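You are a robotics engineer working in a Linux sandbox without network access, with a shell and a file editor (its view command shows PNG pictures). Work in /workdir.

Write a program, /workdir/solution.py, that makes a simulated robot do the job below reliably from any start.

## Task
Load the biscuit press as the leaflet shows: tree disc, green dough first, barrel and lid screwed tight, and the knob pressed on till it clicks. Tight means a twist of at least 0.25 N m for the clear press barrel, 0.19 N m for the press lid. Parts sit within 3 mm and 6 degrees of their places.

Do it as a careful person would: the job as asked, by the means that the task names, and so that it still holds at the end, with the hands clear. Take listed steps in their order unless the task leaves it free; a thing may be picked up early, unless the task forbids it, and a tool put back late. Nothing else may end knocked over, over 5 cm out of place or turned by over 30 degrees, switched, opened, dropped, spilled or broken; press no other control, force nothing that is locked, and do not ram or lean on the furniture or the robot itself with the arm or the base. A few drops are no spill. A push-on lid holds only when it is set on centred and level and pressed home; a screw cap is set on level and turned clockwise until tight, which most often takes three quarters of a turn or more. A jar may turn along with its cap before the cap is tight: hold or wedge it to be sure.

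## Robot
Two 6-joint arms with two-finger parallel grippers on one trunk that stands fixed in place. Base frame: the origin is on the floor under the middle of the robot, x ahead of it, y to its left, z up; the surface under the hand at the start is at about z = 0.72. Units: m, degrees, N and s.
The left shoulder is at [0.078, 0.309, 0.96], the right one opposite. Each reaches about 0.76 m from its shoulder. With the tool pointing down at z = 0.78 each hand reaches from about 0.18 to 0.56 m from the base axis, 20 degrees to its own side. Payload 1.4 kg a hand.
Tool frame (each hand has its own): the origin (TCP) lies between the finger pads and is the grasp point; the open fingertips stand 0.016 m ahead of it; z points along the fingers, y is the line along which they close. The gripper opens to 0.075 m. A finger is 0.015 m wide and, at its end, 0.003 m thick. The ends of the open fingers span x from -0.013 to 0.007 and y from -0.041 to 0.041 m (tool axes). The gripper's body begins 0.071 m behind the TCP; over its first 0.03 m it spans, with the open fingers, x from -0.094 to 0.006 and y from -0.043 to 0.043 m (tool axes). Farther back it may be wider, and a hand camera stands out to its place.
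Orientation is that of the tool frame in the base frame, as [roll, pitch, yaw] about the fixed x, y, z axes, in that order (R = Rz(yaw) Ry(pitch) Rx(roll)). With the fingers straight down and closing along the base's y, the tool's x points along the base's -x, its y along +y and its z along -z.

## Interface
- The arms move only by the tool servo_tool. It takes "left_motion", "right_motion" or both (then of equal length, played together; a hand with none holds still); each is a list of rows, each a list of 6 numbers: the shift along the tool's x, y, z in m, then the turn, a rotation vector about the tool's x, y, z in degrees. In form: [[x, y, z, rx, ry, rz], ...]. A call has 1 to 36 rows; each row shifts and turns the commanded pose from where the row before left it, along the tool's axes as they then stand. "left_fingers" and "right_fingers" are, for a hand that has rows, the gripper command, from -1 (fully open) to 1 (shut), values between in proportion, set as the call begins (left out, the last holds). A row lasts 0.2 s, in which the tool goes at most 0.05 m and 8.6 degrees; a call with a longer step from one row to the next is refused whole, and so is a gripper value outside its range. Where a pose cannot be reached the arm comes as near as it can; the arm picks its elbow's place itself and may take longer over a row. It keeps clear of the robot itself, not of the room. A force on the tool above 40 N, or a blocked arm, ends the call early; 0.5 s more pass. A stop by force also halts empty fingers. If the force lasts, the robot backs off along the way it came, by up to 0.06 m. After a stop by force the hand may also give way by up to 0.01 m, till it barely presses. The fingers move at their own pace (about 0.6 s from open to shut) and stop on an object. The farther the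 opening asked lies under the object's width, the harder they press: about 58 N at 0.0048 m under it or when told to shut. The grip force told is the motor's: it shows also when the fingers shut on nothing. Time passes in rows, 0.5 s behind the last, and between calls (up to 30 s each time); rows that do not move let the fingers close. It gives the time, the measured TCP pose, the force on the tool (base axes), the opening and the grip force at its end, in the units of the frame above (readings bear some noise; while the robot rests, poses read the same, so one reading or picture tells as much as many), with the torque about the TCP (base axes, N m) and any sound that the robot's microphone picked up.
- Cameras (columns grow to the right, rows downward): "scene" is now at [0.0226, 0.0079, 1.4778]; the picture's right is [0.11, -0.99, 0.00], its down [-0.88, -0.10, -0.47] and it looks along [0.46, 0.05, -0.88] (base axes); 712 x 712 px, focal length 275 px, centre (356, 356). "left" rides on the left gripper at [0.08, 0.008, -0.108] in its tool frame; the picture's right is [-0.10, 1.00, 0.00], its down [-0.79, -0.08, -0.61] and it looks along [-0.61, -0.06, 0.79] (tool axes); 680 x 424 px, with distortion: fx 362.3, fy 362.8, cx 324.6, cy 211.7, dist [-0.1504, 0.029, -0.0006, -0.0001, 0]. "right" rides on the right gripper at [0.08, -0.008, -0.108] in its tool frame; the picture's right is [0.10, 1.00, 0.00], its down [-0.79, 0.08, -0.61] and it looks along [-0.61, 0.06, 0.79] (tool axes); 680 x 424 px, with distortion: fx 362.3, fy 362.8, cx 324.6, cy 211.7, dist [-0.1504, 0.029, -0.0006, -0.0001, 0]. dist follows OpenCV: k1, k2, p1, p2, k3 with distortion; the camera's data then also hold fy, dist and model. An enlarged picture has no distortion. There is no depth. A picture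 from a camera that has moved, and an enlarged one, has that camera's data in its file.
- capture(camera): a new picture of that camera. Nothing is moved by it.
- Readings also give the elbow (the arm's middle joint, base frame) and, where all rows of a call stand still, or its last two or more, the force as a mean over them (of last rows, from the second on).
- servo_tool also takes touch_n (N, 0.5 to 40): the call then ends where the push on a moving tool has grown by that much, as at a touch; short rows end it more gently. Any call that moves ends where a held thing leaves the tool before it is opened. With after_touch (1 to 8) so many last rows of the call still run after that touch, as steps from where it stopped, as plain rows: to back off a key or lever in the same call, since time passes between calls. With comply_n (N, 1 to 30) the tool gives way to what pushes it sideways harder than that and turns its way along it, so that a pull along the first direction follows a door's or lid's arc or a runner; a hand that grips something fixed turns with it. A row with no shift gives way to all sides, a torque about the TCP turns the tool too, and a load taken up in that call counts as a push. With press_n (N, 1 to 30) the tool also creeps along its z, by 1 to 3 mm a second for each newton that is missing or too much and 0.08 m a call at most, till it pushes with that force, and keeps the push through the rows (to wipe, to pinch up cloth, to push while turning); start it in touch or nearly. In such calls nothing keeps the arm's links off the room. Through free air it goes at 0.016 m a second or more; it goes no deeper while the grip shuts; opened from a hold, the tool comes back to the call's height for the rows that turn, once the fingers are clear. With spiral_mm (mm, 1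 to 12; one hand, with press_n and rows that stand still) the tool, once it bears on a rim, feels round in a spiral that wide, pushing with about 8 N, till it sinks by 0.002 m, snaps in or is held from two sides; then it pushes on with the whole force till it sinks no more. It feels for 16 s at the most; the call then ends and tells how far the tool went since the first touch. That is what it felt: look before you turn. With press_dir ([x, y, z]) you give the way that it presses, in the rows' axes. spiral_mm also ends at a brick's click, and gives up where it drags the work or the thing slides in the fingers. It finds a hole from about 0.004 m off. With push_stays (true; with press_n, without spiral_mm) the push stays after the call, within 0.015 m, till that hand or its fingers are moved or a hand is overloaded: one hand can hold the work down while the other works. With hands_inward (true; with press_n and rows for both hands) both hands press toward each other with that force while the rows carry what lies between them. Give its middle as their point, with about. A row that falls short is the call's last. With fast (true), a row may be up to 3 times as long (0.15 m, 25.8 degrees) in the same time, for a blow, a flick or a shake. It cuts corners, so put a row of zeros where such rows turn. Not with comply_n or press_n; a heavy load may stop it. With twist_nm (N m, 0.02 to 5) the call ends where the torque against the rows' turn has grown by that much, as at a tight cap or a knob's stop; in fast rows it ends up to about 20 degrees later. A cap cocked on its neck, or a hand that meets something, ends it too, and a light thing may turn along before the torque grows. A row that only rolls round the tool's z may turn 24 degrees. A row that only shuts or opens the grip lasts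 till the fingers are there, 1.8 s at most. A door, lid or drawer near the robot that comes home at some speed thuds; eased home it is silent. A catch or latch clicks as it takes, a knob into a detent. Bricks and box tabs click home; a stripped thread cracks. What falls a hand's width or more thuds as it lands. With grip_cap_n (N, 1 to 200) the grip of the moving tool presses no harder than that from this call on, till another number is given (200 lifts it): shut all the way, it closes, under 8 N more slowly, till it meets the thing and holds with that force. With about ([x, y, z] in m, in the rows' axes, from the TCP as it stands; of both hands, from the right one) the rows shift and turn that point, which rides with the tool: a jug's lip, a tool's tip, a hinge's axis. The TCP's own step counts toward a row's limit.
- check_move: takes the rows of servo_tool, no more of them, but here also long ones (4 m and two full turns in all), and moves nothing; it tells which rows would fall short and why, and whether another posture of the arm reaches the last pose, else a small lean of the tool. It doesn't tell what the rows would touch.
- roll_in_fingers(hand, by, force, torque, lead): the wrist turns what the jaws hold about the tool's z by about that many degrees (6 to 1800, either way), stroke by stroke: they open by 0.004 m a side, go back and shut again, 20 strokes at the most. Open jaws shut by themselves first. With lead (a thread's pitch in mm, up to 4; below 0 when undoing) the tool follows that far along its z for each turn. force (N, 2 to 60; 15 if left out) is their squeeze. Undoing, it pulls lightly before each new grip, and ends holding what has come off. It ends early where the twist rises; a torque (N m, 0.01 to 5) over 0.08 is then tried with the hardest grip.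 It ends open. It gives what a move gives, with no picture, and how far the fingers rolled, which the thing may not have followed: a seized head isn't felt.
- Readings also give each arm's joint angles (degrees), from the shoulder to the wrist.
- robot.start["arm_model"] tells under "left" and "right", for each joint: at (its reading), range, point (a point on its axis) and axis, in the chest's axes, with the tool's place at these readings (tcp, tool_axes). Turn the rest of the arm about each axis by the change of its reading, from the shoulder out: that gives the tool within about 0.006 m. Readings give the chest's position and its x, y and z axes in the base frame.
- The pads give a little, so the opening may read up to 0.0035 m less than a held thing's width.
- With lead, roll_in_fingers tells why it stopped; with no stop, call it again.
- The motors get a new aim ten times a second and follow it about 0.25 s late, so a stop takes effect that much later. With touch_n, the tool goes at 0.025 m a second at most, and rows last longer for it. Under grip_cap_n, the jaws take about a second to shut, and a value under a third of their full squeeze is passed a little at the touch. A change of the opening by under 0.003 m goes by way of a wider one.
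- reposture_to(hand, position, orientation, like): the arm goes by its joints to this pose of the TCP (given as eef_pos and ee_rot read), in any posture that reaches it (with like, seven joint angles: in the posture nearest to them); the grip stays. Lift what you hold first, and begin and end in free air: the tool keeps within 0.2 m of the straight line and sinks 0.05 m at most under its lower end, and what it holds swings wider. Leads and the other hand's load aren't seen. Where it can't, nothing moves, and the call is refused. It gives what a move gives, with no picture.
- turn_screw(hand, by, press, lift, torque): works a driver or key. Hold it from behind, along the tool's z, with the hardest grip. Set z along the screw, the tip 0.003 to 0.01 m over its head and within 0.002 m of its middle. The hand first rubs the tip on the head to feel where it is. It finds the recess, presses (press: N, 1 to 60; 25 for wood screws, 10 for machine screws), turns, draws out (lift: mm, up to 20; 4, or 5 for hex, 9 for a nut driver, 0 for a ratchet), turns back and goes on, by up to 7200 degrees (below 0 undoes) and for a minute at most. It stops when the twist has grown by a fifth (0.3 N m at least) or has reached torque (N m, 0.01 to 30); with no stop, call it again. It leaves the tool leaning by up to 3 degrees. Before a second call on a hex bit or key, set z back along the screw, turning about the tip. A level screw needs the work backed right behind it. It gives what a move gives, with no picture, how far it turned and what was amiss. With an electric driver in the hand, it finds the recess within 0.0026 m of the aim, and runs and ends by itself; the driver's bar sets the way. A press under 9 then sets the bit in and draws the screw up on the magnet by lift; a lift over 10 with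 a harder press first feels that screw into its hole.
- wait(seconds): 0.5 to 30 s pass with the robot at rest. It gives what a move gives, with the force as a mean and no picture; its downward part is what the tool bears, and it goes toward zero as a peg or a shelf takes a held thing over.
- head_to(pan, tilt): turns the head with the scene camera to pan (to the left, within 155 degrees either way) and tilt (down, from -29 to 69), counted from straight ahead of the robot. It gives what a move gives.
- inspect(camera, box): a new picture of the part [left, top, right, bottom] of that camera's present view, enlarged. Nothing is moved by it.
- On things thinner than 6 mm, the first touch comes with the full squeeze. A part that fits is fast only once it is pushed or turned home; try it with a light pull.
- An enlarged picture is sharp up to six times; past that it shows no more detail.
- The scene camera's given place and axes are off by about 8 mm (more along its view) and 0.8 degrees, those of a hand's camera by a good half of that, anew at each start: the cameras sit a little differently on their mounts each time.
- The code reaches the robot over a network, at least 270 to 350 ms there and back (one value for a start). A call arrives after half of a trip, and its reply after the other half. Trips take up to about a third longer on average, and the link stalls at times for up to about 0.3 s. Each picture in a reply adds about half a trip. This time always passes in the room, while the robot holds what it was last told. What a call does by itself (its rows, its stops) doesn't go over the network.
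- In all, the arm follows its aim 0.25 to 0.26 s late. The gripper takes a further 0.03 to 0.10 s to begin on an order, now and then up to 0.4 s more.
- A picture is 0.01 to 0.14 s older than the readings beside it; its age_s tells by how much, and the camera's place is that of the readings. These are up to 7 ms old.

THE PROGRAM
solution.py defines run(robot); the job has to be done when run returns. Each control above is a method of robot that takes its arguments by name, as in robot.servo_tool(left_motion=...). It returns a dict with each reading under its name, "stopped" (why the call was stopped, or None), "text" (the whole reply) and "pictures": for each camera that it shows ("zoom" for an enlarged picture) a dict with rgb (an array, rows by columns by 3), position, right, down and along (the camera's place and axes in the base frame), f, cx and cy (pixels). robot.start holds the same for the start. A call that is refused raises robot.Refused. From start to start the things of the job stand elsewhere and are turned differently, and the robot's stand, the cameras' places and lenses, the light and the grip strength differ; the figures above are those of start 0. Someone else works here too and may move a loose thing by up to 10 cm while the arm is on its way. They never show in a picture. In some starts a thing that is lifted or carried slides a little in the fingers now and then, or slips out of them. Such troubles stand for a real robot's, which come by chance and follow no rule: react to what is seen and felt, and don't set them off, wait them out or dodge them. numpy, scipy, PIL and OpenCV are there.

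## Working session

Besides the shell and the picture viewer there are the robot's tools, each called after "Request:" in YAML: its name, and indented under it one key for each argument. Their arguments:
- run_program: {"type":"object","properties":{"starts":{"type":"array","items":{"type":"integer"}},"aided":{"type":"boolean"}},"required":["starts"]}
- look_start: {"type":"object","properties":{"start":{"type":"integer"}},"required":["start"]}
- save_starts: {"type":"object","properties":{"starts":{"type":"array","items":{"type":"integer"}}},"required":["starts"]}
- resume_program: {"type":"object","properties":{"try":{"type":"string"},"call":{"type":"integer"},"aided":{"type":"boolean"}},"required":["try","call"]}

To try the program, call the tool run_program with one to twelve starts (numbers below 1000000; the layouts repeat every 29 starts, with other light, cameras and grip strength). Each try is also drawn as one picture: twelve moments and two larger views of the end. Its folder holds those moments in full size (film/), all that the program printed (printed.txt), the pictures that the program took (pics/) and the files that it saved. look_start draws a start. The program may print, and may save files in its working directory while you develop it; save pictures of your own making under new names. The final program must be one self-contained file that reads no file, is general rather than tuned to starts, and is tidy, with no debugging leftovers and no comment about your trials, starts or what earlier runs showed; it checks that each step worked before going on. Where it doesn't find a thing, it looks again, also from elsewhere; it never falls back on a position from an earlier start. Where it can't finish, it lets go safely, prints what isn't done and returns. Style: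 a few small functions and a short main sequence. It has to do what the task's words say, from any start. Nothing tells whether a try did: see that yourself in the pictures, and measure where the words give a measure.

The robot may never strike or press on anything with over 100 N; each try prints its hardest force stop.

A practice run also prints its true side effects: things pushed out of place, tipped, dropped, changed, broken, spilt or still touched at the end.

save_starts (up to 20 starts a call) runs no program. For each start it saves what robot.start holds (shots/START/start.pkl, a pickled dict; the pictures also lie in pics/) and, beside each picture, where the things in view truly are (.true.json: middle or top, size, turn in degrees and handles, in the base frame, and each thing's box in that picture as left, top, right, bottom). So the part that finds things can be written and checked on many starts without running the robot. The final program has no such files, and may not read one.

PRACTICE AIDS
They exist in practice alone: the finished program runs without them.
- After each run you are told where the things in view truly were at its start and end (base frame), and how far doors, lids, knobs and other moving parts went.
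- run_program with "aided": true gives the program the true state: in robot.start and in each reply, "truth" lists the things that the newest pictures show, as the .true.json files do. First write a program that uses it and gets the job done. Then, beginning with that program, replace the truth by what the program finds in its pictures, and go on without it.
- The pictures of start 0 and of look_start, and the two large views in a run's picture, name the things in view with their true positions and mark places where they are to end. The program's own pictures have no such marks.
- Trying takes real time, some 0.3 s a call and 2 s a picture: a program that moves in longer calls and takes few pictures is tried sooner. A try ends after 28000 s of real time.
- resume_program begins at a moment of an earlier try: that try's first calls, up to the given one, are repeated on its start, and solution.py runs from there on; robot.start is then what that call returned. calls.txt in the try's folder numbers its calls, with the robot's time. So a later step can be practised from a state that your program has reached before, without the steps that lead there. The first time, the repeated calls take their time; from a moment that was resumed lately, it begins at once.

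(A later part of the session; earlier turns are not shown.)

```bash
cd /workdir && sed -n 960,1230p solution.py
```

```text
            pose = hand.pose_at(raised(hand, (p, swing(hand.outward(hand.pose[0]), hand.outward(p)) @ hand.pose[1]), 0))
        elif hand.read("grasp_force") > 5:
            hand.fingers(hand.width + 0.015)
        if norm(hand.pose[0] - pose[0]) > 0.04:
            travel(hand, pose, self.posts(), None if hand.held else WIDEST)
        if hand.width > WIDEST - 2 * MM:
            hand.calibrate()
        hand.bound = []

    def views(self):
        """Views of the table: from the head, then from each hand."""
        for pan in (0, 30, -30):
            yield panorama(self.robot, pan)
        for hand in self.hands:
            for x, y, yaw in () if hand.held else ((0.3, 0.2, -10), (0.45, 0.35, -70), (0.3, 0.36, 90)):
                pose = np.array([x, y * hand.sign, 0.98]), facing(yaw * hand.sign)
                travel(hand, hand.pose_at(raised(hand, pose, 0)), self.posts())
                eye, R = chain(hand.pose, hand.mount)
                view = View(hand.zoom(np.zeros((1, 3)), 0.2), (eye - hand.drift, R))
                self.park(hand)
                yield view

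    def note(self, view, shape):
        """Finds a part in the view: where it was, near there, or anywhere; tells whether it did."""
        groups, tries = list(stances(shape)), []
        if shape is FOOT:
            groups = [[Body(stack, np.zeros(3))] for stack in (self.stack(), self.stack(self.needed))]
        if shape in self.parts:
            old, place = self.parts[shape], flat(self.parts[shape].middle) + UP * TABLE
            model = groups[0] if old.axis[2] > 0.98 else [resting(shape, old.axis)]
            tries = [([model], [place], 1), (groups, place + grid([0.08, 0.08, 0], [0.08, 0.08, 1]), 0.92)]
        taken = [self.press if body.shape is FOOT else body for body in self.parts.values() if body.match]
        for some, cells, least in tries + [([models], CELLS, 1) for models in groups]:
            body = spot(view, some, cells, taken, self.vain)
            if body.match > (1 if shape is FOOT else least):
                turned = shape is BARREL and body.axis @ self.parts.get(shape, body).axis < -0.5
                self.parts[shape] = body.reversed if turned else body._replace(shape=shape)
                return True
        return False

    def chart(self, view):
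        """Maps the room on the table. Red that is no part is on the leaflet, which the hands must keep clear of."""
        uv, known = view.pixels(PLAN), False
        for *point, radius in np.concatenate([balls_of(body) for body in self.bodies()]):
            known |= norm(uv - view.pixels(point)) * view.pitch(point) < 1.3 * radius + 0.01
        bare = known | (sample(view.bare(), uv) > 0.5)
        self.room = cv2.distanceTransform(np.uint8(bare), cv2.DIST_L2, 5) * 0.01
        red = view.coloured(REDDISH) * (view.rgb[..., 0] > 0.6 * np.median(view.rgb))
        red = ~known & (sample(cv2.blur(red, (9, 9)), uv) > 0.3)
        front = PLAN[red & (red.cumsum(0) == 1)]
        self.fixed = np.concatenate([ROBOT, np.c_[front + UP * 0.27, np.full(len(front), 0.02)]])

    def survey(self, needed):
        """Parks the hands and finds the loose things, looking on till the foot and the needed one are seen."""
        self.needed = needed
        for hand in self.hands:
            self.park(hand)
        self.parts = {shape: body._replace(match=0.0) for shape, body in self.parts.items()}
        gone = list(self.loaded)[1:] + [hand.held.shape for hand in self.hands if hand.held]
        missing, first = [shape for shape in (*FITS, STAR, HEART) if shape not in gone], None
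        for view in self.views():
            missing, first = [shape for shape in missing if not self.note(view, shape)], first or view
            if FOOT not in missing and needed not in missing:
                break
        if FOOT in missing:
            raise Trouble("the press foot is not found")
        if needed in missing:
            self.parts.pop(needed, None)
        self.chart(first)

    def merit(self, shape, hand):
        """For each point of the plan, how well a part would stand there: with room around it, and handy to reach."""
        hands = self.hands if shape is FOOT or norm(hand.outward(self.press.base)) > 0.47 else [hand]
        posts, x, y = self.posts(shape), PLAN[..., 0], abs(PLAN[..., 1])
        room = (norm(PLAN[..., None, :2] - posts[:, :2]) - posts[:, 3]).min(2)
        far = abs(np.array([norm(hand.outward(PLAN)) for hand in hands]) - 0.35)
        apart = np.minimum(room, 0.08) + np.minimum(room, 0.13) / 3
        bare = 9 * np.minimum(self.room, shape.radius + 0.025) + np.minimum(self.room, 0.09) / 3
        effort = np.maximum(far.max(0), 0.04) / 3 + np.maximum(far.min(0), 0.06) * 2 + y / 50 + np.maximum(y, 0.4)
        return apart + bare - effort + 2 * np.minimum(x, 0.33) + 0.4 * np.minimum(x, INLAND + 0.02)

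    def free_spots(self, shape, hand):
        """Up to five places, well apart, where a part may be put; the best first, and rather new ones."""
        merit, spots = self.merit(shape, hand), []
        merit -= sum(0.1 * (norm(flat(PLAN - body.middle)) < 0.05) for body in self.placed[:-2] if body.shape is shape)
        least = merit.max() - 0.15
        while len(spots) < 5 and merit.max() > least:
            spots.append(PLAN.reshape(-1, 3)[merit.argmax()])
            merit -= norm(PLAN - spots[-1]) < 0.1
        return spots

    def handy(self):
        """Whether the press stands about as well as it can."""
        merit = self.merit(FOOT, None).ravel()
        return merit[norm(PLAN - self.press.base).argmin()] > merit.max() - 0.025


# ---------------------------------------------------------------- picking up and setting down

Grip = namedtuple("Grip", "score hand held pose")


def find(view, guess, spread, others=()):
    body = seek(view, guess, spread, others)
    if not body.seen:
        raise Trouble(f"the {body.shape.name} is not seen where it should be")
    return body


def rise(part):
    """How far above its grip the fingers are clear of a part."""
    upright = part.shape.height - FITS[part.shape].tips + 0.018
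    return upright if part.axis[2] > 0.8 else part.shape.radius + 0.025


def leans(goal):
    """The angles between tool and part that may suit a goal."""
    if goal.axis[2] < 0.5:
        return [sign * lean for lean in range(45, 176, 10) for sign in (-1, 1)]
    return range(0, LEANS.get(goal.shape, 45) + 1, 5) if goal.base[2] > TABLE + 0.015 else range(-65, 66, 5)


def best_grip(bench, hands, goals):
    """The hand, grip and first viewpoint that suit both the part's place and one of its goals."""
    part, options = bench.parts[goals[0].shape], []
    on_press = norm(flat(goals[0].base - bench.press.base)) < MM
    posts, around = bench.posts(part.shape), bench.posts(part.shape, FOOT if on_press else None)
    for hand in hands:
        for lean in leans(goals[0]):
            held = gripped(part.shape, lean)
            pick, pose = approach(hand, held, part, rise(part), part.base, posts)
            put = max(delivery(hand, held, goal, around)[0] for goal in goals) if pick > 0 else pick
            options.append(Grip(min(pick, put) + (pick + put) / 4 - min(abs(lean - 15), 60) / 8, hand, held, pose))
    for grip in sorted(options, key=lambda grip: -grip.score):
        if grip.score < 0 or not grip.hand.meets_robot(pose_for(grip.held, grip.hand.own(part), grip.pose[1])):
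            return grip
    return grip._replace(score=-np.inf)


def check_load(hand, view, others=()):
    """Measures anew how the part sits in the fingers. It may have slid, but it has to be midway between them."""
    held = find(view, hand.load, 0.02, others).seen_from(hand.pose)
    if abs(held.at((PAD - held.base) @ held.axis)[1]) > 2.5 * MM:
        raise Trouble(f"the {held.shape.name} is not seen between the fingers")
    hand.held = held


def come_to_part(bench, grip):
    """Goes to where the hand sees the part, and returns the part as that hand sees it."""
    hand, known = grip.hand, bench.parts[grip.held.shape]
    travel(hand, grip.pose, bench.posts(), opening(known.shape))
    view = hand.look([hand.own(known)], 0.03 + hand.unsure)
    part = seek(view, likeliest(view, seek(view, hand.own(known), 0.03 + hand.unsure)), 0.01)
    if not part.seen or proof(view, part) < 0.95:
        bench.vain.append(known)
        raise Trouble(f"the {part.shape.name} is not where it seemed to be")
    if angle(part.axis, UP) < 10:
        part = hand.level(part, 1.0)
    hand.compare(part, known)
    bench.parts[known.shape] = centred(part.shape, known.middle, part.axis, part.match)
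    if angle(part.axis, known.axis) > 30:
        raise Trouble(f"the {part.shape.name} lies another way")
    return part


def look_closely(bench, hand, part):
    """Measures a part from just above it; returns the part."""
    view = hand.look([part], 0.012)
    part = find(view, part, 0.02)
    if part.shape is BARREL and wrong_way(view, part):
        bench.parts[BARREL] = bench.parts[BARREL].reversed
        raise Trouble("the press barrel is the other way round")
    return part


def fetch(bench, grip, goals):
    """Picks a part up."""
    shape, hand, part = grip.held.shape, grip.hand, come_to_part(bench, grip)
    grip = best_grip(bench, [hand], goals)
    if grip.score < 0:
        raise Trouble(f"there is no room to grip the {shape.name}")
    p, R = pose_for(grip.held, part, grip.pose[1])
    travel(hand, (p + UP * rise(part), R), bench.posts(shape))
    part = look_closely(bench, hand, part)
    p, R = pose_for(grip.held, part, R)
    hand.settle((p + UP * rise(part), R), (6, 6, 20), 2, PAD)
    hand.settle((p, R), (2.5, 2.5, 1.5), 6, PAD)
    hand.fingers(0)
    if not hand.grips(shape):
        raise Trouble(f"the fingers missed the {shape.name}")
    part = part.seen_from(hand.pose)
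    hand.held = Body(shape, part.base * [1, 0, 1], unit(part.axis * [1, 0, 1]))
    del bench.parts[shape]


def let_go(hand):
    hand.go(hand.pose)
    hand.fingers(WIDEST)
    if hand.grips(hand.held.shape):
        hand.fingers(0)
        raise Trouble("the fingers have no room to open")
    hand.held = None


def stands(bench, hand, part):
    """Upright goals on free spots. A part that stands already needs no choice of them."""
    spots = bench.free_spots(part.shape, hand)
    return [Body(part.shape, place) for place in spots[:1 if part.axis[2] > 0.8 and not hand.held else None]]


def beds(bench, hand, part, tilt=None):
    """Goals on free spots where the part lies so that a hand can turn it on toward upright from there."""
    tilt, posts = tilt or max(TILTS[part.shape][-1], 90), bench.posts(part.shape)
    axes = [turn(UP * yaw) @ turn([0, tilt, 0]) @ UP for yaw in range(0, 360 if tilt < 180 else 1, 20)]
    goals = [resting(part.shape, axis).carried((place, np.eye(3)))
             for place in bench.free_spots(part.shape, hand) for axis in axes]
    held = gripped(part.shape, tilt - (28 if part.shape is BARREL and tilt < 180 else 44))
    scores = [max(approach(either, held, goal, rise(goal), goal.base, posts)[0] for either in bench.hands)
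              for goal in goals]
    return [goal for goal, score in zip(goals, scores) if score >= min(max(scores), 25)]


def headstands(bench, hand, part):
    return beds(bench, hand, part, 180)


def set_down(bench, hand, goals=None):
    """Sets the part that a hand holds down at one of the goals, or else on any free spot."""
    lean = angle(hand.held.axis, -UP) * (hand.held.shape in TILTS)
    goals = goals or (stands if lean < 70 else beds if lean < 150 else headstands)(bench, hand, hand.load)
    goal = max(goals, key=lambda goal: delivery(hand, hand.held, goal, bench.posts())[0])
    _, pose = delivery(hand, hand.held, goal, bench.posts())
    p, R = pose_for(hand.held, hand.own(goal), pose[1])
    travel(hand, (p + UP * 0.025, R), bench.posts())
    with suppress(Trouble):
        check_load(hand, hand.look([hand.load], 0.01))
    p, R = pose_for(hand.held, hand.own(goal), R)
    hand.nudge((p - UP * 0.005, R), free=False)
    let_go(hand)
    bench.parts[goal.shape] = goal
    bench.placed.append(goal)


def move(bench, shape):
    """Stands the part on a free spot, or else lays it there, or else moves what is in its way. Tells what was moved."""
    part = bench.parts[shape]
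    fixed = [shape, DISC, STAR, HEART] + [FOOT] * (BARREL in bench.loaded)
    near = [body for body in bench.parts.values() if body.shape not in fixed and norm(body.middle - part.middle) < 0.2]
    moved = [body.shape for body in bench.placed]
    near.sort(key=lambda body: norm(body.middle - part.middle) - body.shape.height + moved.count(body.shape))
    for body in [part] + near:
        for places in [stands] if body.axis[2] > 0.8 else [stands, beds] if body.axis[2] > -0.5 else [beds, headstands]:
            goals = {hand: places(bench, hand, body) for hand in bench.hands}
            grip = max((best_grip(bench, [hand], goals[hand]) for hand in bench.hands), key=lambda grip: grip.score)
            if grip.score > 0:
                fetch(bench, grip, goals[grip.hand])
                set_down(bench, grip.hand, goals[grip.hand])
                return body.shape
    raise Trouble(f"there is no room to grip the {shape.name}")


# ---------------------------------------------------------------- at the press

# The rims that each part has to pass, in mm: height on the press, play, depth to which it is led past.
RIMS = {DISC: [], BARREL: [(25.8, 1.3, 4)], GREEN_ROLL: [(114.3, 1.6, 10)], CREAM_ROLL: [(114.3, 1.6, 10)],
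        PLUNGER: [(114.3, 0.9, 8)], LID: [(169, 1.6, 6), (155, 1.0, 8), (114.3, 1.0, 4)], KNOB: [(177.6, 1.1, 4)]}
TIGHT = {BARREL: 0.25, LID: 0.19}   # N m
DRAG = 0.12                         # N m that the wrist's friction may add to a twist


def on_axis(press, shape, height):
```

```bash
cd /workdir && sed -n 1230,1480p solution.py
```

```text
def on_axis(press, shape, height):
    """The part with its underside at that height of the press."""
    return Body(shape, press.at(height), press.axis)


def offset(part, press):
    """How far a part's underside is from the press's axis, and how high up the press."""
    height = (part.base - press.base) @ press.axis
    return norm(part.base - press.at(height)), height


def come_to_press(bench, hand, pose):
    """Goes to a pose from which the hand sees the whole press, and returns the press as that hand sees it."""
    travel(hand, pose, bench.posts())
    press, load = hand.own(bench.press), [hand.load] if hand.held else []
    view = hand.look([press, *load], 0.02 + hand.unsure)
    if hand.held:
        check_load(hand, view)
    foot = seek(view, press._replace(shape=FOOT), 0.035 + hand.unsure, load)
    press = hand.level(find(view, foot._replace(shape=press.shape), 0.02, load), 0.5)
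    hand.compare(press, bench.press)
    return press


def sight(hand, press):
    """Measures the held part and the press in one picture; returns the press."""
    view = hand.look([press, hand.load], 0.008)
    check_load(hand, view, [press])
    return find(view, press, 0.02, [hand.load])


def hover(hand, press, R, height, play, bias=0.0):
    """Holds the part at that height and no farther than play from the axis, or from a line that is bias beside it."""
    for _ in range(8):
        p, R = pose_for(hand.held, on_axis(press, hand.held.shape, height), R)
        hand.settle((p + bias, R), (0.8 * play / MM, 0.8 * play / MM, 2.5), 8, hand.held.base)
        press = sight(hand, press)
        if offset(hand.load, press._replace(base=press.base + bias))[0] < play:
            break
    return press


def pass_rim(hand, press, R, rim, play, depth):
    """Lowers the part past a rim by depth. Whenever it lands on the rim, the next aim is more to the other side."""
    bias = np.zeros(3)
    for _ in range(7):
        press = hover(hand, press, R, rim + 0.004, play, bias)
        p, R = pose_for(hand.held, on_axis(press, hand.held.shape, rim - depth - 0.003), R)
        hand.nudge((p + bias, R), 0.004, free=False)
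        press = sight(hand, press)
        if offset(hand.load, press)[1] < rim - depth / 2:
            return press
        bias = 0.7 * bias + 0.8 * MM * unit(flat(press.at(rim) - hand.load.base))
        hand.nudge((hand.pose[0] + UP * 0.008, hand.pose[1]))
        press = sight(hand, press)
    raise Trouble(f"the {hand.held.shape.name} does not go in")


def click(hand):
    """Presses the knob down, harder and harder, till it is heard to snap on."""
    p, R = hand.pose
    for push in (10, 20, 30):
        hand.go((p - UP * 0.008, R), 0.01, push=push)
        if "snap" in hand.reply["text"] or "click" in hand.reply["text"]:
            return
    raise Trouble("the knob does not click")


def put_in(bench, hand):
    """Brings the held part into the press, lets go and checks how it sits."""
    shape = hand.held.shape
    pose = delivery(hand, hand.held, on_axis(bench.press, shape, FITS[shape].mouth), bench.posts(FOOT))[1]
    press, R = come_to_press(bench, hand, pose), pose[1]
    hand.nudge(pose_for(hand.held, on_axis(press, shape, FITS[shape].mouth + 0.018), R), 0.015)
    press = sight(hand, press)
    for rim in RIMS[shape]:
        press = pass_rim(hand, press, R, *np.array(rim) * MM)
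    if shape is DISC:
        tips = (FINGERTIP - hand.held.base) @ hand.held.axis
        press = hover(hand, press, R, FITS[DISC].mouth + 0.005 - tips.min(), MM)
    if shape is PLUNGER:
        hand.nudge(pose_for(hand.held, on_axis(press, shape, FITS[shape].seat + 0.002), R), free=False)
    if shape is KNOB:
        click(hand)
    let_go(hand)
    with suppress(Trouble):
        return check_seat(bench, hand, press, shape)
    return look_down(bench, hand, shape)


def dough_in(view, roll):
    """How clearly the colour of a roll in the barrel stands out along its top edge; 1 or more is very clearly."""
    points, normals, kinds = roll.contour(view.eye, MM)
    top = (kinds == OUTLINE) & ((points - roll.middle) @ roll.axis > 0.012) & view.shows(points)
    steps = np.arange(2, 6)[:, None, None] * MM * normals
    inner, outer = (sample(view.rgb, view.pixels(points + side * steps)).mean(0) + 10 for side in (-1, 1))
    tint = np.log(inner / outer) @ ((-5, 10, -5) if roll.shape is GREEN_ROLL else (7, 0, -7))
    return np.median(np.r_[tint[top], 0])


def measure(view, press, shape):
    """A part that has been put into the press. In the barrel, a roll is known by its colour, the plunger by height."""
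    part = on_axis(press, shape, FITS[shape].seat + THREADS.get(shape, 0) / 2)
    if shape in ROLLS:
        return part._replace(match=dough_in(view, part))
    if shape is PLUNGER:
        part = search(view, part, np.outer(np.arange(-10, 31) * MM, press.axis), MM, [press])
        return fit(view, part, MM, (MM, 1), [press])
    return seek(view, part, 0.012, [press])


def check_seat(bench, hand, press, shape):
    """Measures how a part sits in the press, and books it in if it sits right; returns the press and the part."""
    press = press._replace(shape=Stack([part for part in bench.loaded.items() if part[0] is not shape]))
    low, high = FITS[shape].seat, FITS[shape].seat + THREADS.get(shape, 0)
    view = hand.look([press, on_axis(press, shape, high)], 0.01)
    press = find(view, press, 0.02, [on_axis(press, shape, low)])
    part = measure(view, press, shape)
    aside, height = offset(part, press)
    if not part.seen or aside > 2.5 * MM or angle(part.axis, press.axis) > 5 or not low - 0.003 < height < high + 0.003:
        raise Trouble(f"the {shape.name} is not seen in its place")
    bench.loaded[shape] = height
    return press, part


def flatten(hand, press):
    """Pats a disc that may lean in the foot down with the fingertips, drawing them inward; across, then along."""
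    start = hand.pose
    for R in (turn(-90 * UP) @ start[1], start[1]):
        for width, height in ((38, 50), (38, 17), (29, 6), (20, -4), (20, 50)):
            hand.fingers(width * MM)
            hand.nudge((press.at(height * MM) - R @ FINGERTIP.mean(0), R), free=False)
    hand.nudge(start)
    hand.fingers(WIDEST)


def look_down(bench, hand, shape):
    """Goes straight above the place of a part and checks it from there; returns the press and the part."""
    R = facing(heading(hand.outward(bench.press.base)) + 90)
    above = max(FITS[shape].seat + 0.07, FITS[shape].mouth)
    pose = pose_for(gripped(shape, 0), on_axis(hand.own(bench.press), shape, above), R)
    press = come_to_press(bench, hand, pose)
    if shape is DISC:
        flatten(hand, press)
    return check_seat(bench, hand, press, shape)


def stroke(hand, push):
    """Grips and, bearing down, turns half a turn clockwise or till the thread ends; returns the twists at its end."""
    hand.fingers(0)
    (p, R), twists = hand.pose, []
    for degrees in range(0, 181, 30):
        pose = p, turn(-degrees * UP) @ R
        hand.go(pose, 0.015, push=push)
        twists += [twist for twist in hand.read("wrist_torque")[2:] if degrees and twist > 2 * DRAG]
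        if len(twists) > 1:
            break
    hand.go(pose, 0.015)
    return twists


def tighten(bench, shape):
    """Screws the part down from above, bearing on it so that the foot stands still till the thread is tight."""
    hand, held, twists = bench.by_reach(FOOT)[0], gripped(shape, 0), []
    (press, part), R = look_down(bench, hand, shape), hand.pose[1]
    for _ in range(9):
        hand.nudge(pose_for(held, on_axis(press, shape, bench.loaded[shape] + 0.002), R), 0.015)
        press, part = check_seat(bench, hand, press, shape)
        if sum(twist > TIGHT[shape] + DRAG for twist in twists) > 1 and bench.loaded[shape] < FITS[shape].seat + MM:
            return True
        hand.settle(pose_for(held, part._replace(axis=press.axis), R), (2, 2, 2), 5)
        start = hand.pose
        twists += stroke(hand, (30 if shape is BARREL else 26) + 2 * min(len(twists), 3))
        press = press._replace(base=np.r_[press.seen_from(start).carried(hand.pose).base[:2], press.base[2]])
        hand.held = held
        let_go(hand)
        hand.go((hand.pose[0], turn(-90 * UP) @ start[1]))
    raise Trouble(f"the {shape.name} does not get tight")


# ---------------------------------------------------------------- the job

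def set_out(bench, shape):
    """Stands the foot where there is room and both hands reach it."""
    if bench.holder:
        moved = bench.holder.held.shape
        set_down(bench, bench.holder)
        return moved is shape
    return bench.handy() or move(bench, shape) is shape


def load(bench, shape):
    """Puts a part into the press, or does what has to come first: frees the hand, makes room, stands the part up."""
    goal, hand = on_axis(bench.press, shape, FITS[shape].mouth), bench.holder
    if hand and (hand.held.shape is not shape or delivery(hand, hand.held, goal, bench.posts(FOOT))[0] < 0
                 or angle(hand.held.axis, -UP) > LEANS.get(shape, 45) + 12):
        return set_down(bench, hand)
    if not hand and shape not in bench.parts:
        return look_down(bench, bench.by_reach(FOOT)[0], shape)
    if not hand:
        grip = best_grip(bench, bench.hands, [goal])
        if grip.score < 0:
            move(bench, shape)
            return False
        fetch(bench, grip, [goal])
    return put_in(bench, bench.holder)


def dare(bench, action, *arguments):
    """The result of an action; if it goes wrong, says how and gives None."""
    try:
        return action(bench, *arguments)
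    except (Trouble, bench.robot.Refused, ValueError, LookupError, cv2.error) as trouble:
        print(trouble)


def work(bench, step, shape, afresh):
    """Looks at the table and works on a step; to begin afresh, it only sets down what is held."""
    bench.survey(shape)
    return set_down(bench, bench.holder) if afresh and bench.holder else step(bench, shape)


def persist(bench, step, shape):
    """Works on a step till it is done, coming from other sides after a failure; tells whether it got done."""
    for attempt in range(16):
        for hand in bench.hands:
            hand.failed = hand.failed + hand.bound if attempt else []
        if dare(bench, work, step, shape, attempt % 4 == 3):
            return True
    return False


def withdraw(bench):
    """Sets down whatever is still held and takes the hands clear."""
    for hand in bench.hands:
        for _ in range(3):
            if hand.held:
                dare(bench, set_down, hand)
            dare(bench, Bench.park, hand)


def run(robot):
    bench = Bench(robot)
    steps = [(set_out, FOOT), (load, DISC), (load, BARREL), (tighten, BARREL), (load, GREEN_ROLL), (load, CREAM_ROLL),
             (load, PLUNGER), (load, LID), (tighten, LID), (load, KNOB)]
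    while steps and persist(bench, *steps[0]):
        del steps[0]
    withdraw(bench)
    print("not done: " + ", ".join(f"{step.__name__} {shape.name}" for step, shape in steps) if steps else "done")
```

Request:
run_program:
  starts: [19,20,21,22,23,24,25,26,27,28]

```text
start 19: the program ran to its end; ended at 813 s after 577 calls; force stops 0; side effects: none; picture: runs/062_start19/film.png
truly, at the start (base frame, m): biscuit press foot middle [0.299, -0.124, 0.733], turned -28.0 degrees; tree disc middle [0.295, 0.175, 0.741], turned -86.0 degrees; green dough roll middle [0.439, 0.11, 0.737], turned 32.0 degrees; cream dough roll middle [0.386, 0.019, 0.737], turned 58.0 degrees; press plunger middle [0.447, -0.212, 0.767], turned -93.0 degrees; clear press barrel middle [0.576, 0.061, 0.769], turned 166.0 degrees; press lid middle [0.494, -0.102, 0.728], turned -165.0 degrees; plunger knob middle [0.465, 0.015, 0.733], turned -75.0 degrees; heart disc middle [0.289, 0.255, 0.741], turned -86.0 degrees; dough board middle [0.51, 0.26, 0.724], turned 0.0 degrees; disc holder middle [0.295, 0.175, 0.73], turned 4.0 degrees; star disc middle [0.3, 0.096, 0.741], turned -86.0 degrees
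truly, at the end (base frame, m): biscuit press foot middle [0.366, -0.089, 0.733], turned 177.0 degrees; tree disc middle [0.367, -0.089, 0.735], turned -172.0 degrees; green dough roll middle [0.366, -0.09, 0.754], turned -50.0 degrees; cream dough roll middle [0.368, -0.089, 0.788], turned 9.0 degrees; press plunger middle [0.366, -0.089, 0.852], turned -105.0 degrees; clear press barrel middle [0.366, -0.089, 0.786], turned -89.0 degrees; press lid middle [0.366, -0.089, 0.834], turned -32.0 degrees; plunger knob middle [0.366, -0.089, 0.899], turned -15.0 degrees; heart disc middle [0.289, 0.255, 0.741], turned -86.0 degrees; dough board middle [0.51, 0.26, 0.724], turned 0.0 degrees; disc holder middle [0.295, 0.175, 0.73], turned 4.0 degrees; icing pen pack middle [0.4, -0.89, 0.75], turned -95.0 degrees
done

start 20: the program ran to its end; ended at 778 s after 577 calls; force stops 0; side effects: none; picture: runs/062_start20/film.png
truly, at the start (base frame, m): biscuit press foot middle [0.398, 0.0, 0.733], turned -148.0 degrees; tree disc middle [0.404, 0.221, 0.741], turned -121.0 degrees; green dough roll middle [0.531, 0.367, 0.737], turned -162.0 degrees; cream dough roll middle [0.612, 0.187, 0.745], turned 43.0 degrees; press plunger middle [0.413, -0.102, 0.767], turned 154.0 degrees; clear press barrel middle [0.633, 0.104, 0.769], turned -134.0 degrees; press lid middle [0.53, -0.051, 0.728], turned -103.0 degrees; plunger knob middle [0.606, -0.125, 0.733], turned -86.0 degrees; star disc middle [0.363, 0.152, 0.741], turned -121.0 degrees; disc holder middle [0.404, 0.221, 0.73], turned -31.0 degrees; heart disc middle [0.445, 0.29, 0.741], turned -121.0 degrees; dough board middle [0.618, 0.262, 0.724], turned -3.0 degrees
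truly, at the end (base frame, m): biscuit press foot middle [0.319, 0.008, 0.733], turned 134.0 degrees; tree disc middle [0.32, 0.008, 0.735], turned 48.0 degrees; green dough roll middle [0.319, 0.008, 0.754], turned 33.0 degrees; cream dough roll middle [0.32, 0.007, 0.788], turned -79.0 degrees; press plunger middle [0.319, 0.008, 0.852], turned 140.0 degrees; clear press barrel middle [0.319, 0.008, 0.786], turned -82.0 degrees; press lid middle [0.319, 0.008, 0.834], turned 71.0 degrees; plunger knob middle [0.319, 0.008, 0.899], turned -26.0 degrees; heart disc middle [0.444, 0.29, 0.741], turned -121.0 degrees; disc holder middle [0.404, 0.221, 0.73], turned -31.0 degrees; star disc middle [0.363, 0.153, 0.741], turned -121.0 degrees
stopped in row 10 (left hand): the held thing left the tool; the commanded pose is now the measured one
done

start 21: the program ran to its end; ended at 922 s after 678 calls; force stops 0; side effects: none; picture: runs/062_start21/film.png
truly, at the start (base frame, m): biscuit press foot middle [0.262, -0.303, 0.733], turned -80.0 degrees; tree disc middle [0.378, 0.005, 0.741], turned -64.0 degrees; green dough roll middle [0.535, 0.104, 0.745], turned -11.0 degrees; cream dough roll middle [0.542, -0.217, 0.737], turned 169.0 degrees; press plunger middle [0.572, -0.355, 0.767], turned 43.0 degrees; clear press barrel middle [0.568, -0.028, 0.769], turned 11.0 degrees; press lid middle [0.375, -0.198, 0.728], turned 31.0 degrees; plunger knob middle [0.382, -0.359, 0.733], turned -143.0 degrees; heart disc middle [0.343, 0.077, 0.741], turned -64.0 degrees; dough board middle [0.557, 0.114, 0.724], turned 1.0 degrees; star disc middle [0.412, -0.067, 0.741], turned -64.0 degrees; disc holder middle [0.378, 0.005,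 0.73], turned 26.0 degrees
truly, at the end (base frame, m): biscuit press foot middle [0.42, 0.146, 0.733], turned -60.0 degrees; tree disc middle [0.42, 0.147, 0.735], turned -139.0 degrees; green dough roll middle [0.419, 0.147, 0.754], turned -105.0 degrees; cream dough roll middle [0.42, 0.146, 0.788], turned 153.0 degrees; press plunger middle [0.42, 0.146, 0.852], turned 60.0 degrees; clear press barrel middle [0.42, 0.146, 0.786], turned 31.0 degrees; press lid middle [0.42, 0.146, 0.834], turned 147.0 degrees; plunger knob middle [0.42, 0.146, 0.899], turned -32.0 degrees
there is no room to grip the press plunger
a pose is out of reach
done

start 22: the program ran to its end; ended at 825 s after 570 calls; force stops 0; side effects: none; picture: runs/062_start22/film.png
truly, at the start (base frame, m): biscuit press foot middle [0.294, 0.037, 0.733], turned 172.0 degrees; tree disc middle [0.459, 0.164, 0.741], turned -90.0 degrees; green dough roll middle [0.324, 0.152, 0.737], turned 92.0 degrees; cream dough roll middle [0.556, 0.017, 0.737], turned -50.0 degrees; press plunger middle [0.638, 0.015, 0.767], turned 125.0 degrees; clear press barrel middle [0.538, -0.194, 0.769], turned -35.0 degrees; press lid middle [0.434, 0.006, 0.728], turned -94.0 degrees; plunger knob middle [0.625, -0.207, 0.733], turned -151.0 degrees; heart disc middle [0.46, 0.244, 0.741], turned -90.0 degrees; star disc middle [0.458, 0.084, 0.741], turned -90.0 degrees; disc holder middle [0.459, 0.164, 0.73], turned 0.0 degrees; dough board middle [0.56, 0.21, 0.724], turned 0.0 degrees
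truly, at the end (base frame, m): biscuit press foot middle [0.318, -0.025, 0.733], turned 46.0 degrees; tree disc middle [0.318, -0.025, 0.735], turned -149.0 degrees; green dough roll middle [0.319, -0.025, 0.754], turned 1.0 degrees; cream dough roll middle [0.319, -0.026, 0.788], turned -55.0 degrees; press plunger middle [0.318, -0.025, 0.852], turned 133.0 degrees; clear press barrel middle [0.318, -0.025, 0.786], turned 76.0 degrees; press lid middle [0.318, -0.025, 0.834], turned 44.0 degrees; plunger knob middle [0.318, -0.025, 0.899], turned -80.0 degrees; heart disc middle [0.46, 0.244, 0.741], turned -90.0 degrees; disc holder middle [0.459, 0.164, 0.73], turned 0.0 degrees
stopped in row 10 (left hand): the held thing left the tool; the commanded pose is now the measured one
done

start 23: the program ran to its end; ended at 839 s after 604 calls; force stops 0; side effects: none; picture: runs/062_start23/film.png
truly, at the start (base frame, m): biscuit press foot middle [0.374, 0.135, 0.733], turned 166.0 degrees; tree disc middle [0.403, 0.313, 0.741], turned -91.0 degrees; green dough roll middle [0.602, 0.161, 0.737], turned -102.0 degrees; cream dough roll middle [0.244, 0.14, 0.737], turned -39.0 degrees; press plunger middle [0.406, -0.248, 0.767], turned 147.0 degrees; clear press barrel middle [0.565, -0.152, 0.769], turned -53.0 degrees; press lid middle [0.268, -0.089, 0.728], turned -27.0 degrees; plunger knob middle [0.525, 0.142, 0.733], turned -119.0 degrees; star disc middle [0.401, 0.233, 0.741], turned -91.0 degrees; disc holder middle [0.403, 0.313, 0.73], turned -1.0 degrees; heart disc middle [0.404, 0.393, 0.741], turned -91.0 degrees; dough board middle [0.51, 0.31, 0.724], turned 0.0 degrees
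truly, at the end (base frame, m): biscuit press foot middle [0.357, 0.034, 0.733], turned 47.0 degrees; tree disc middle [0.358, 0.034, 0.735], turned 54.0 degrees; green dough roll middle [0.356, 0.035, 0.754], turned 143.0 degrees; cream dough roll middle [0.358, 0.034, 0.788], turned -46.0 degrees; press plunger middle [0.357, 0.034, 0.852], turned 134.0 degrees; clear press barrel middle [0.357, 0.034, 0.786], turned 105.0 degrees; press lid middle [0.357, 0.034, 0.834], turned 69.0 degrees; plunger knob middle [0.357, 0.034, 0.899], turned -160.0 degrees; heart disc middle [0.404, 0.393, 0.741], turned -91.0 degrees; disc holder middle [0.403, 0.313, 0.73], turned -1.0 degrees; star disc middle [0.401, 0.233, 0.741], turned -91.0 degrees; dough board middle [0.51, 0.31, 0.724], turned 0.0 degrees; icing pen pack middle [0.4, -0.84, 0.75], turned -95.0 degrees; sprinkle tin middle [0.31, -0.88, 0.753], turned -90.0 degrees; ginger star pack middle [0.495, -0.845, 0.753], turned -86.0 degrees
the press foot is not seen where it should be
there is no room to grip the press barrel
done

start 24: the program ran to its end; ended at 744 s after 549 calls; force stops 0; side effects: none; picture: runs/062_start24/film.png
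truly, at the start (base frame, m): biscuit press foot middle [0.375, -0.031, 0.733], turned 142.0 degrees; tree disc middle [0.334, 0.455, 0.741], turned -74.0 degrees; green dough roll middle [0.472, 0.242, 0.737], turned 2.0 degrees; cream dough roll middle [0.286, 0.208, 0.737], turned 67.0 degrees; press plunger middle [0.655, -0.016, 0.767], turned 21.0 degrees; clear press barrel middle [0.384, 0.218, 0.769], turned -142.0 degrees; press lid middle [0.485, 0.132, 0.728], turned 93.0 degrees; plunger knob middle [0.499, -0.021, 0.733], turned 70.0 degrees; star disc middle [0.356, 0.378, 0.741], turned -74.0 degrees; disc holder middle [0.334, 0.455, 0.73], turned 16.0 degrees; dough board middle [0.51, 0.41, 0.724], turned 0.0 degrees; heart disc middle [0.312, 0.532, 0.741], turned -74.0 degrees
truly, at the end (base frame, m): biscuit press foot middle [0.36, -0.044, 0.733], turned 41.0 degrees; tree disc middle [0.361, -0.044, 0.735], turned 41.0 degrees; green dough roll middle [0.359, -0.044, 0.754], turned -95.0 degrees; cream dough roll middle [0.36, -0.046, 0.788], turned 21.0 degrees; press plunger middle [0.36, -0.044, 0.852], turned -1.0 degrees; clear press barrel middle [0.36, -0.044, 0.786], turned -108.0 degrees; press lid middle [0.36, -0.044, 0.834], turned -173.0 degrees; plunger knob middle [0.36, -0.044, 0.899], turned 66.0 degrees; heart disc middle [0.31, 0.531, 0.741], turned -74.0 degrees; disc holder middle [0.332, 0.455, 0.73], turned 16.0 degrees; star disc middle [0.354, 0.378, 0.741], turned -74.0 degrees; icing pen pack middle [0.4, -0.74, 0.75], turned -95.0 degrees; dough board middle [0.51, 0.41, 0.724], turned 0.0 degrees; sprinkle tin middle [0.31, -0.78, 0.753], turned -90.0 degrees; ginger star pack middle [0.495, -0.745, 0.753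], turned -86.0 degrees; red pizza box inner wall middle [0.41, -0.856, 0.741], turned to -0.0 degrees (shut 90.0, open 0.0)
truly, parts that move: red pizza box inner wall turns from 90 (shut) to 0 (open) degrees: -0 at the start, -0 to -0 on the way, -0 at the end
done

start 25: the program ran to its end; ended at 762 s after 554 calls; force stops 0; side effects: none; picture: runs/062_start25/film.png
truly, at the start (base frame, m): biscuit press foot middle [0.489, -0.333, 0.733], turned -77.0 degrees; tree disc middle [0.354, 0.11, 0.741], turned -88.0 degrees; green dough roll middle [0.468, 0.191, 0.737], turned -68.0 degrees; cream dough roll middle [0.472, -0.214, 0.737], turned 29.0 degrees; press plunger middle [0.388, -0.129, 0.767], turned 46.0 degrees; clear press barrel middle [0.677, 0.134, 0.769], turned 9.0 degrees; press lid middle [0.579, 0.003, 0.728], turned -27.0 degrees; plunger knob middle [0.653, -0.324, 0.733], turned 158.0 degrees; star disc middle [0.358, 0.03, 0.741], turned -88.0 degrees; disc holder middle [0.354, 0.11, 0.73], turned 2.0 degrees; heart disc middle [0.351, 0.19, 0.741], turned -88.0 degrees; dough board middle [0.56, 0.16, 0.724], turned 0.0 degrees
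truly, at the end (base frame, m): biscuit press foot middle [0.292, -0.08, 0.733], turned -78.0 degrees; tree disc middle [0.292, -0.079, 0.735], turned 170.0 degrees; cream dough roll middle [0.291, -0.081, 0.788], turned 32.0 degrees; press plunger middle [0.293, -0.079, 0.852], turned 23.0 degrees; clear press barrel middle [0.292, -0.08, 0.786], turned -49.0 degrees; press lid middle [0.292, -0.08, 0.834], turned 146.0 degrees; plunger knob middle [0.292, -0.079, 0.899], turned -111.0 degrees; heart disc middle [0.351, 0.19, 0.741], turned -88.0 degrees
the green dough roll is not seen where it should be
done

start 26: the program ran to its end; ended at 515 s after 360 calls; force stops 0; side effects: none; picture: runs/062_start26/film.png
truly, at the start (base frame, m): biscuit press foot middle [0.568, -0.238, 0.733], turned -92.0 degrees; tree disc middle [0.297, 0.123, 0.741], turned -99.0 degrees; green dough roll middle [0.523, 0.201, 0.745], turned -63.0 degrees; cream dough roll middle [0.614, 0.133, 0.741], turned 58.0 degrees; press plunger middle [0.563, -0.02, 0.767], turned 42.0 degrees; clear press barrel middle [0.292, -0.169, 0.769], turned -97.0 degrees; press lid middle [0.415, 0.058, 0.728], turned 9.0 degrees; plunger knob middle [0.476, -0.185, 0.733], turned -165.0 degrees; star disc middle [0.284, 0.044, 0.741], turned -99.0 degrees; heart disc middle [0.31, 0.202, 0.741], turned -99.0 degrees; disc holder middle [0.297, 0.123, 0.73], turned -9.0 degrees
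truly, at the end (base frame, m): biscuit press foot middle [0.4, -0.088, 0.733], turned -112.0 degrees; tree disc middle [0.399, -0.088, 0.735], turned -165.0 degrees; green dough roll middle [0.4, -0.087, 0.754], turned -105.0 degrees; cream dough roll middle [0.614, 0.133, 0.741], turned 58.0 degrees; press plunger middle [0.412, -0.314, 0.767], turned -49.0 degrees; clear press barrel middle [0.4, -0.088, 0.786], turned -34.0 degrees; press lid middle [0.415, 0.058, 0.728], turned 9.0 degrees; plunger knob middle [0.476, -0.185, 0.733], turned -165.0 degrees; heart disc middle [0.31, 0.202, 0.741], turned -99.0 degrees
there is no room to grip the cream dough roll
there is no room to grip the cream dough roll
there is no room to grip the cream dough roll
there is no room to grip the cream dough roll
there is no room to grip the cream dough roll
there is no room to grip the cream dough roll
there is no room to grip the cream dough roll
there is no room to grip the cream dough roll
there is no room to grip the cream dough roll
there is no room to grip the cream dough roll
there is no room to grip the cream dough roll
there is no room to grip the cream dough roll
there is no room to grip the cream dough roll
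there is no room to grip the cream dough roll
there is no room to grip the cream dough roll
not done: load cream dough roll, load press plunger, load press lid, tighten press lid, load plunger knob

start 27: the program ran to its end; ended at 854 s after 601 calls; force stops 0; side effects: none; picture: runs/062_start27/film.png
truly, at the start (base frame, m): biscuit press foot middle [0.338, -0.261, 0.733], turned -33.0 degrees; tree disc middle [0.387, 0.118, 0.741], turned -82.0 degrees; green dough roll middle [0.239, 0.074, 0.737], turned 164.0 degrees; cream dough roll middle [0.528, -0.007, 0.738], turned 5.0 degrees; press plunger middle [0.432, -0.183, 0.767], turned 134.0 degrees; clear press barrel middle [0.462, -0.46, 0.769], turned 65.0 degrees; press lid middle [0.337, -0.14, 0.728], turned 119.0 degrees; plunger knob middle [0.472, -0.311, 0.733], turned 177.0 degrees; star disc middle [0.398, 0.038, 0.741], turned -82.0 degrees; disc holder middle [0.387, 0.118, 0.73], turned 8.0 degrees; heart disc middle [0.376, 0.197, 0.741], turned -82.0 degrees; dough board middle [0.514, 0.112, 0.724], turned 4.0 degrees
truly, at the end (base frame, m): biscuit press foot middle [0.316, -0.044, 0.733], turned -101.0 degrees; tree disc middle [0.316, -0.043, 0.735], turned 161.0 degrees; green dough roll middle [0.317, -0.044, 0.754], turned 140.0 degrees; cream dough roll middle [0.315, -0.044, 0.788], turned -71.0 degrees; press plunger middle [0.316, -0.043, 0.852], turned 134.0 degrees; clear press barrel middle [0.316, -0.044, 0.786], turned -103.0 degrees; press lid middle [0.316, -0.044, 0.834], turned -117.0 degrees; plunger knob middle [0.316, -0.043, 0.899], turned -111.0 degrees; heart disc middle [0.376, 0.197, 0.741], turned -82.0 degrees
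the press foot is not seen where it should be
there is no room to grip the cream dough roll
there is no room to grip the cream dough roll
done

start 28: the program ran to its end; ended at 867 s after 608 calls; force stops 0; side effects: none; picture: runs/062_start28/film.png
truly, at the start (base frame, m): biscuit press foot middle [0.502, -0.113, 0.733], turned -125.0 degrees; tree disc middle [0.431, 0.19, 0.741], turned -95.0 degrees; green dough roll middle [0.502, 0.038, 0.737], turned -19.0 degrees; cream dough roll middle [0.592, 0.25, 0.745], turned 31.0 degrees; press plunger middle [0.409, -0.106, 0.767], turned -139.0 degrees; clear press barrel middle [0.614, -0.035, 0.769], turned 133.0 degrees; press lid middle [0.334, -0.224, 0.728], turned -48.0 degrees; plunger knob middle [0.549, -0.21, 0.733], turned 42.0 degrees; heart disc middle [0.438, 0.269, 0.741], turned -95.0 degrees; disc holder middle [0.431, 0.19, 0.73], turned -5.0 degrees; star disc middle [0.424, 0.11, 0.741], turned -95.0 degrees
truly, at the end (base frame, m): biscuit press foot middle [0.326, -0.009, 0.733], turned 117.0 degrees; tree disc middle [0.326, -0.009, 0.735], turned 140.0 degrees; green dough roll middle [0.327, -0.009, 0.754], turned -98.0 degrees; cream dough roll middle [0.326, -0.011, 0.788], turned -93.0 degrees; press plunger middle [0.327, -0.009, 0.852], turned -152.0 degrees; clear press barrel middle [0.326, -0.009, 0.786], turned -123.0 degrees; press lid middle [0.326, -0.009, 0.834], turned 126.0 degrees; plunger knob middle [0.327, -0.009, 0.899], turned 114.0 degrees; heart disc middle [0.436, 0.269, 0.741], turned -95.0 degrees; disc holder middle [0.43, 0.19, 0.73], turned -5.0 degrees
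done
```

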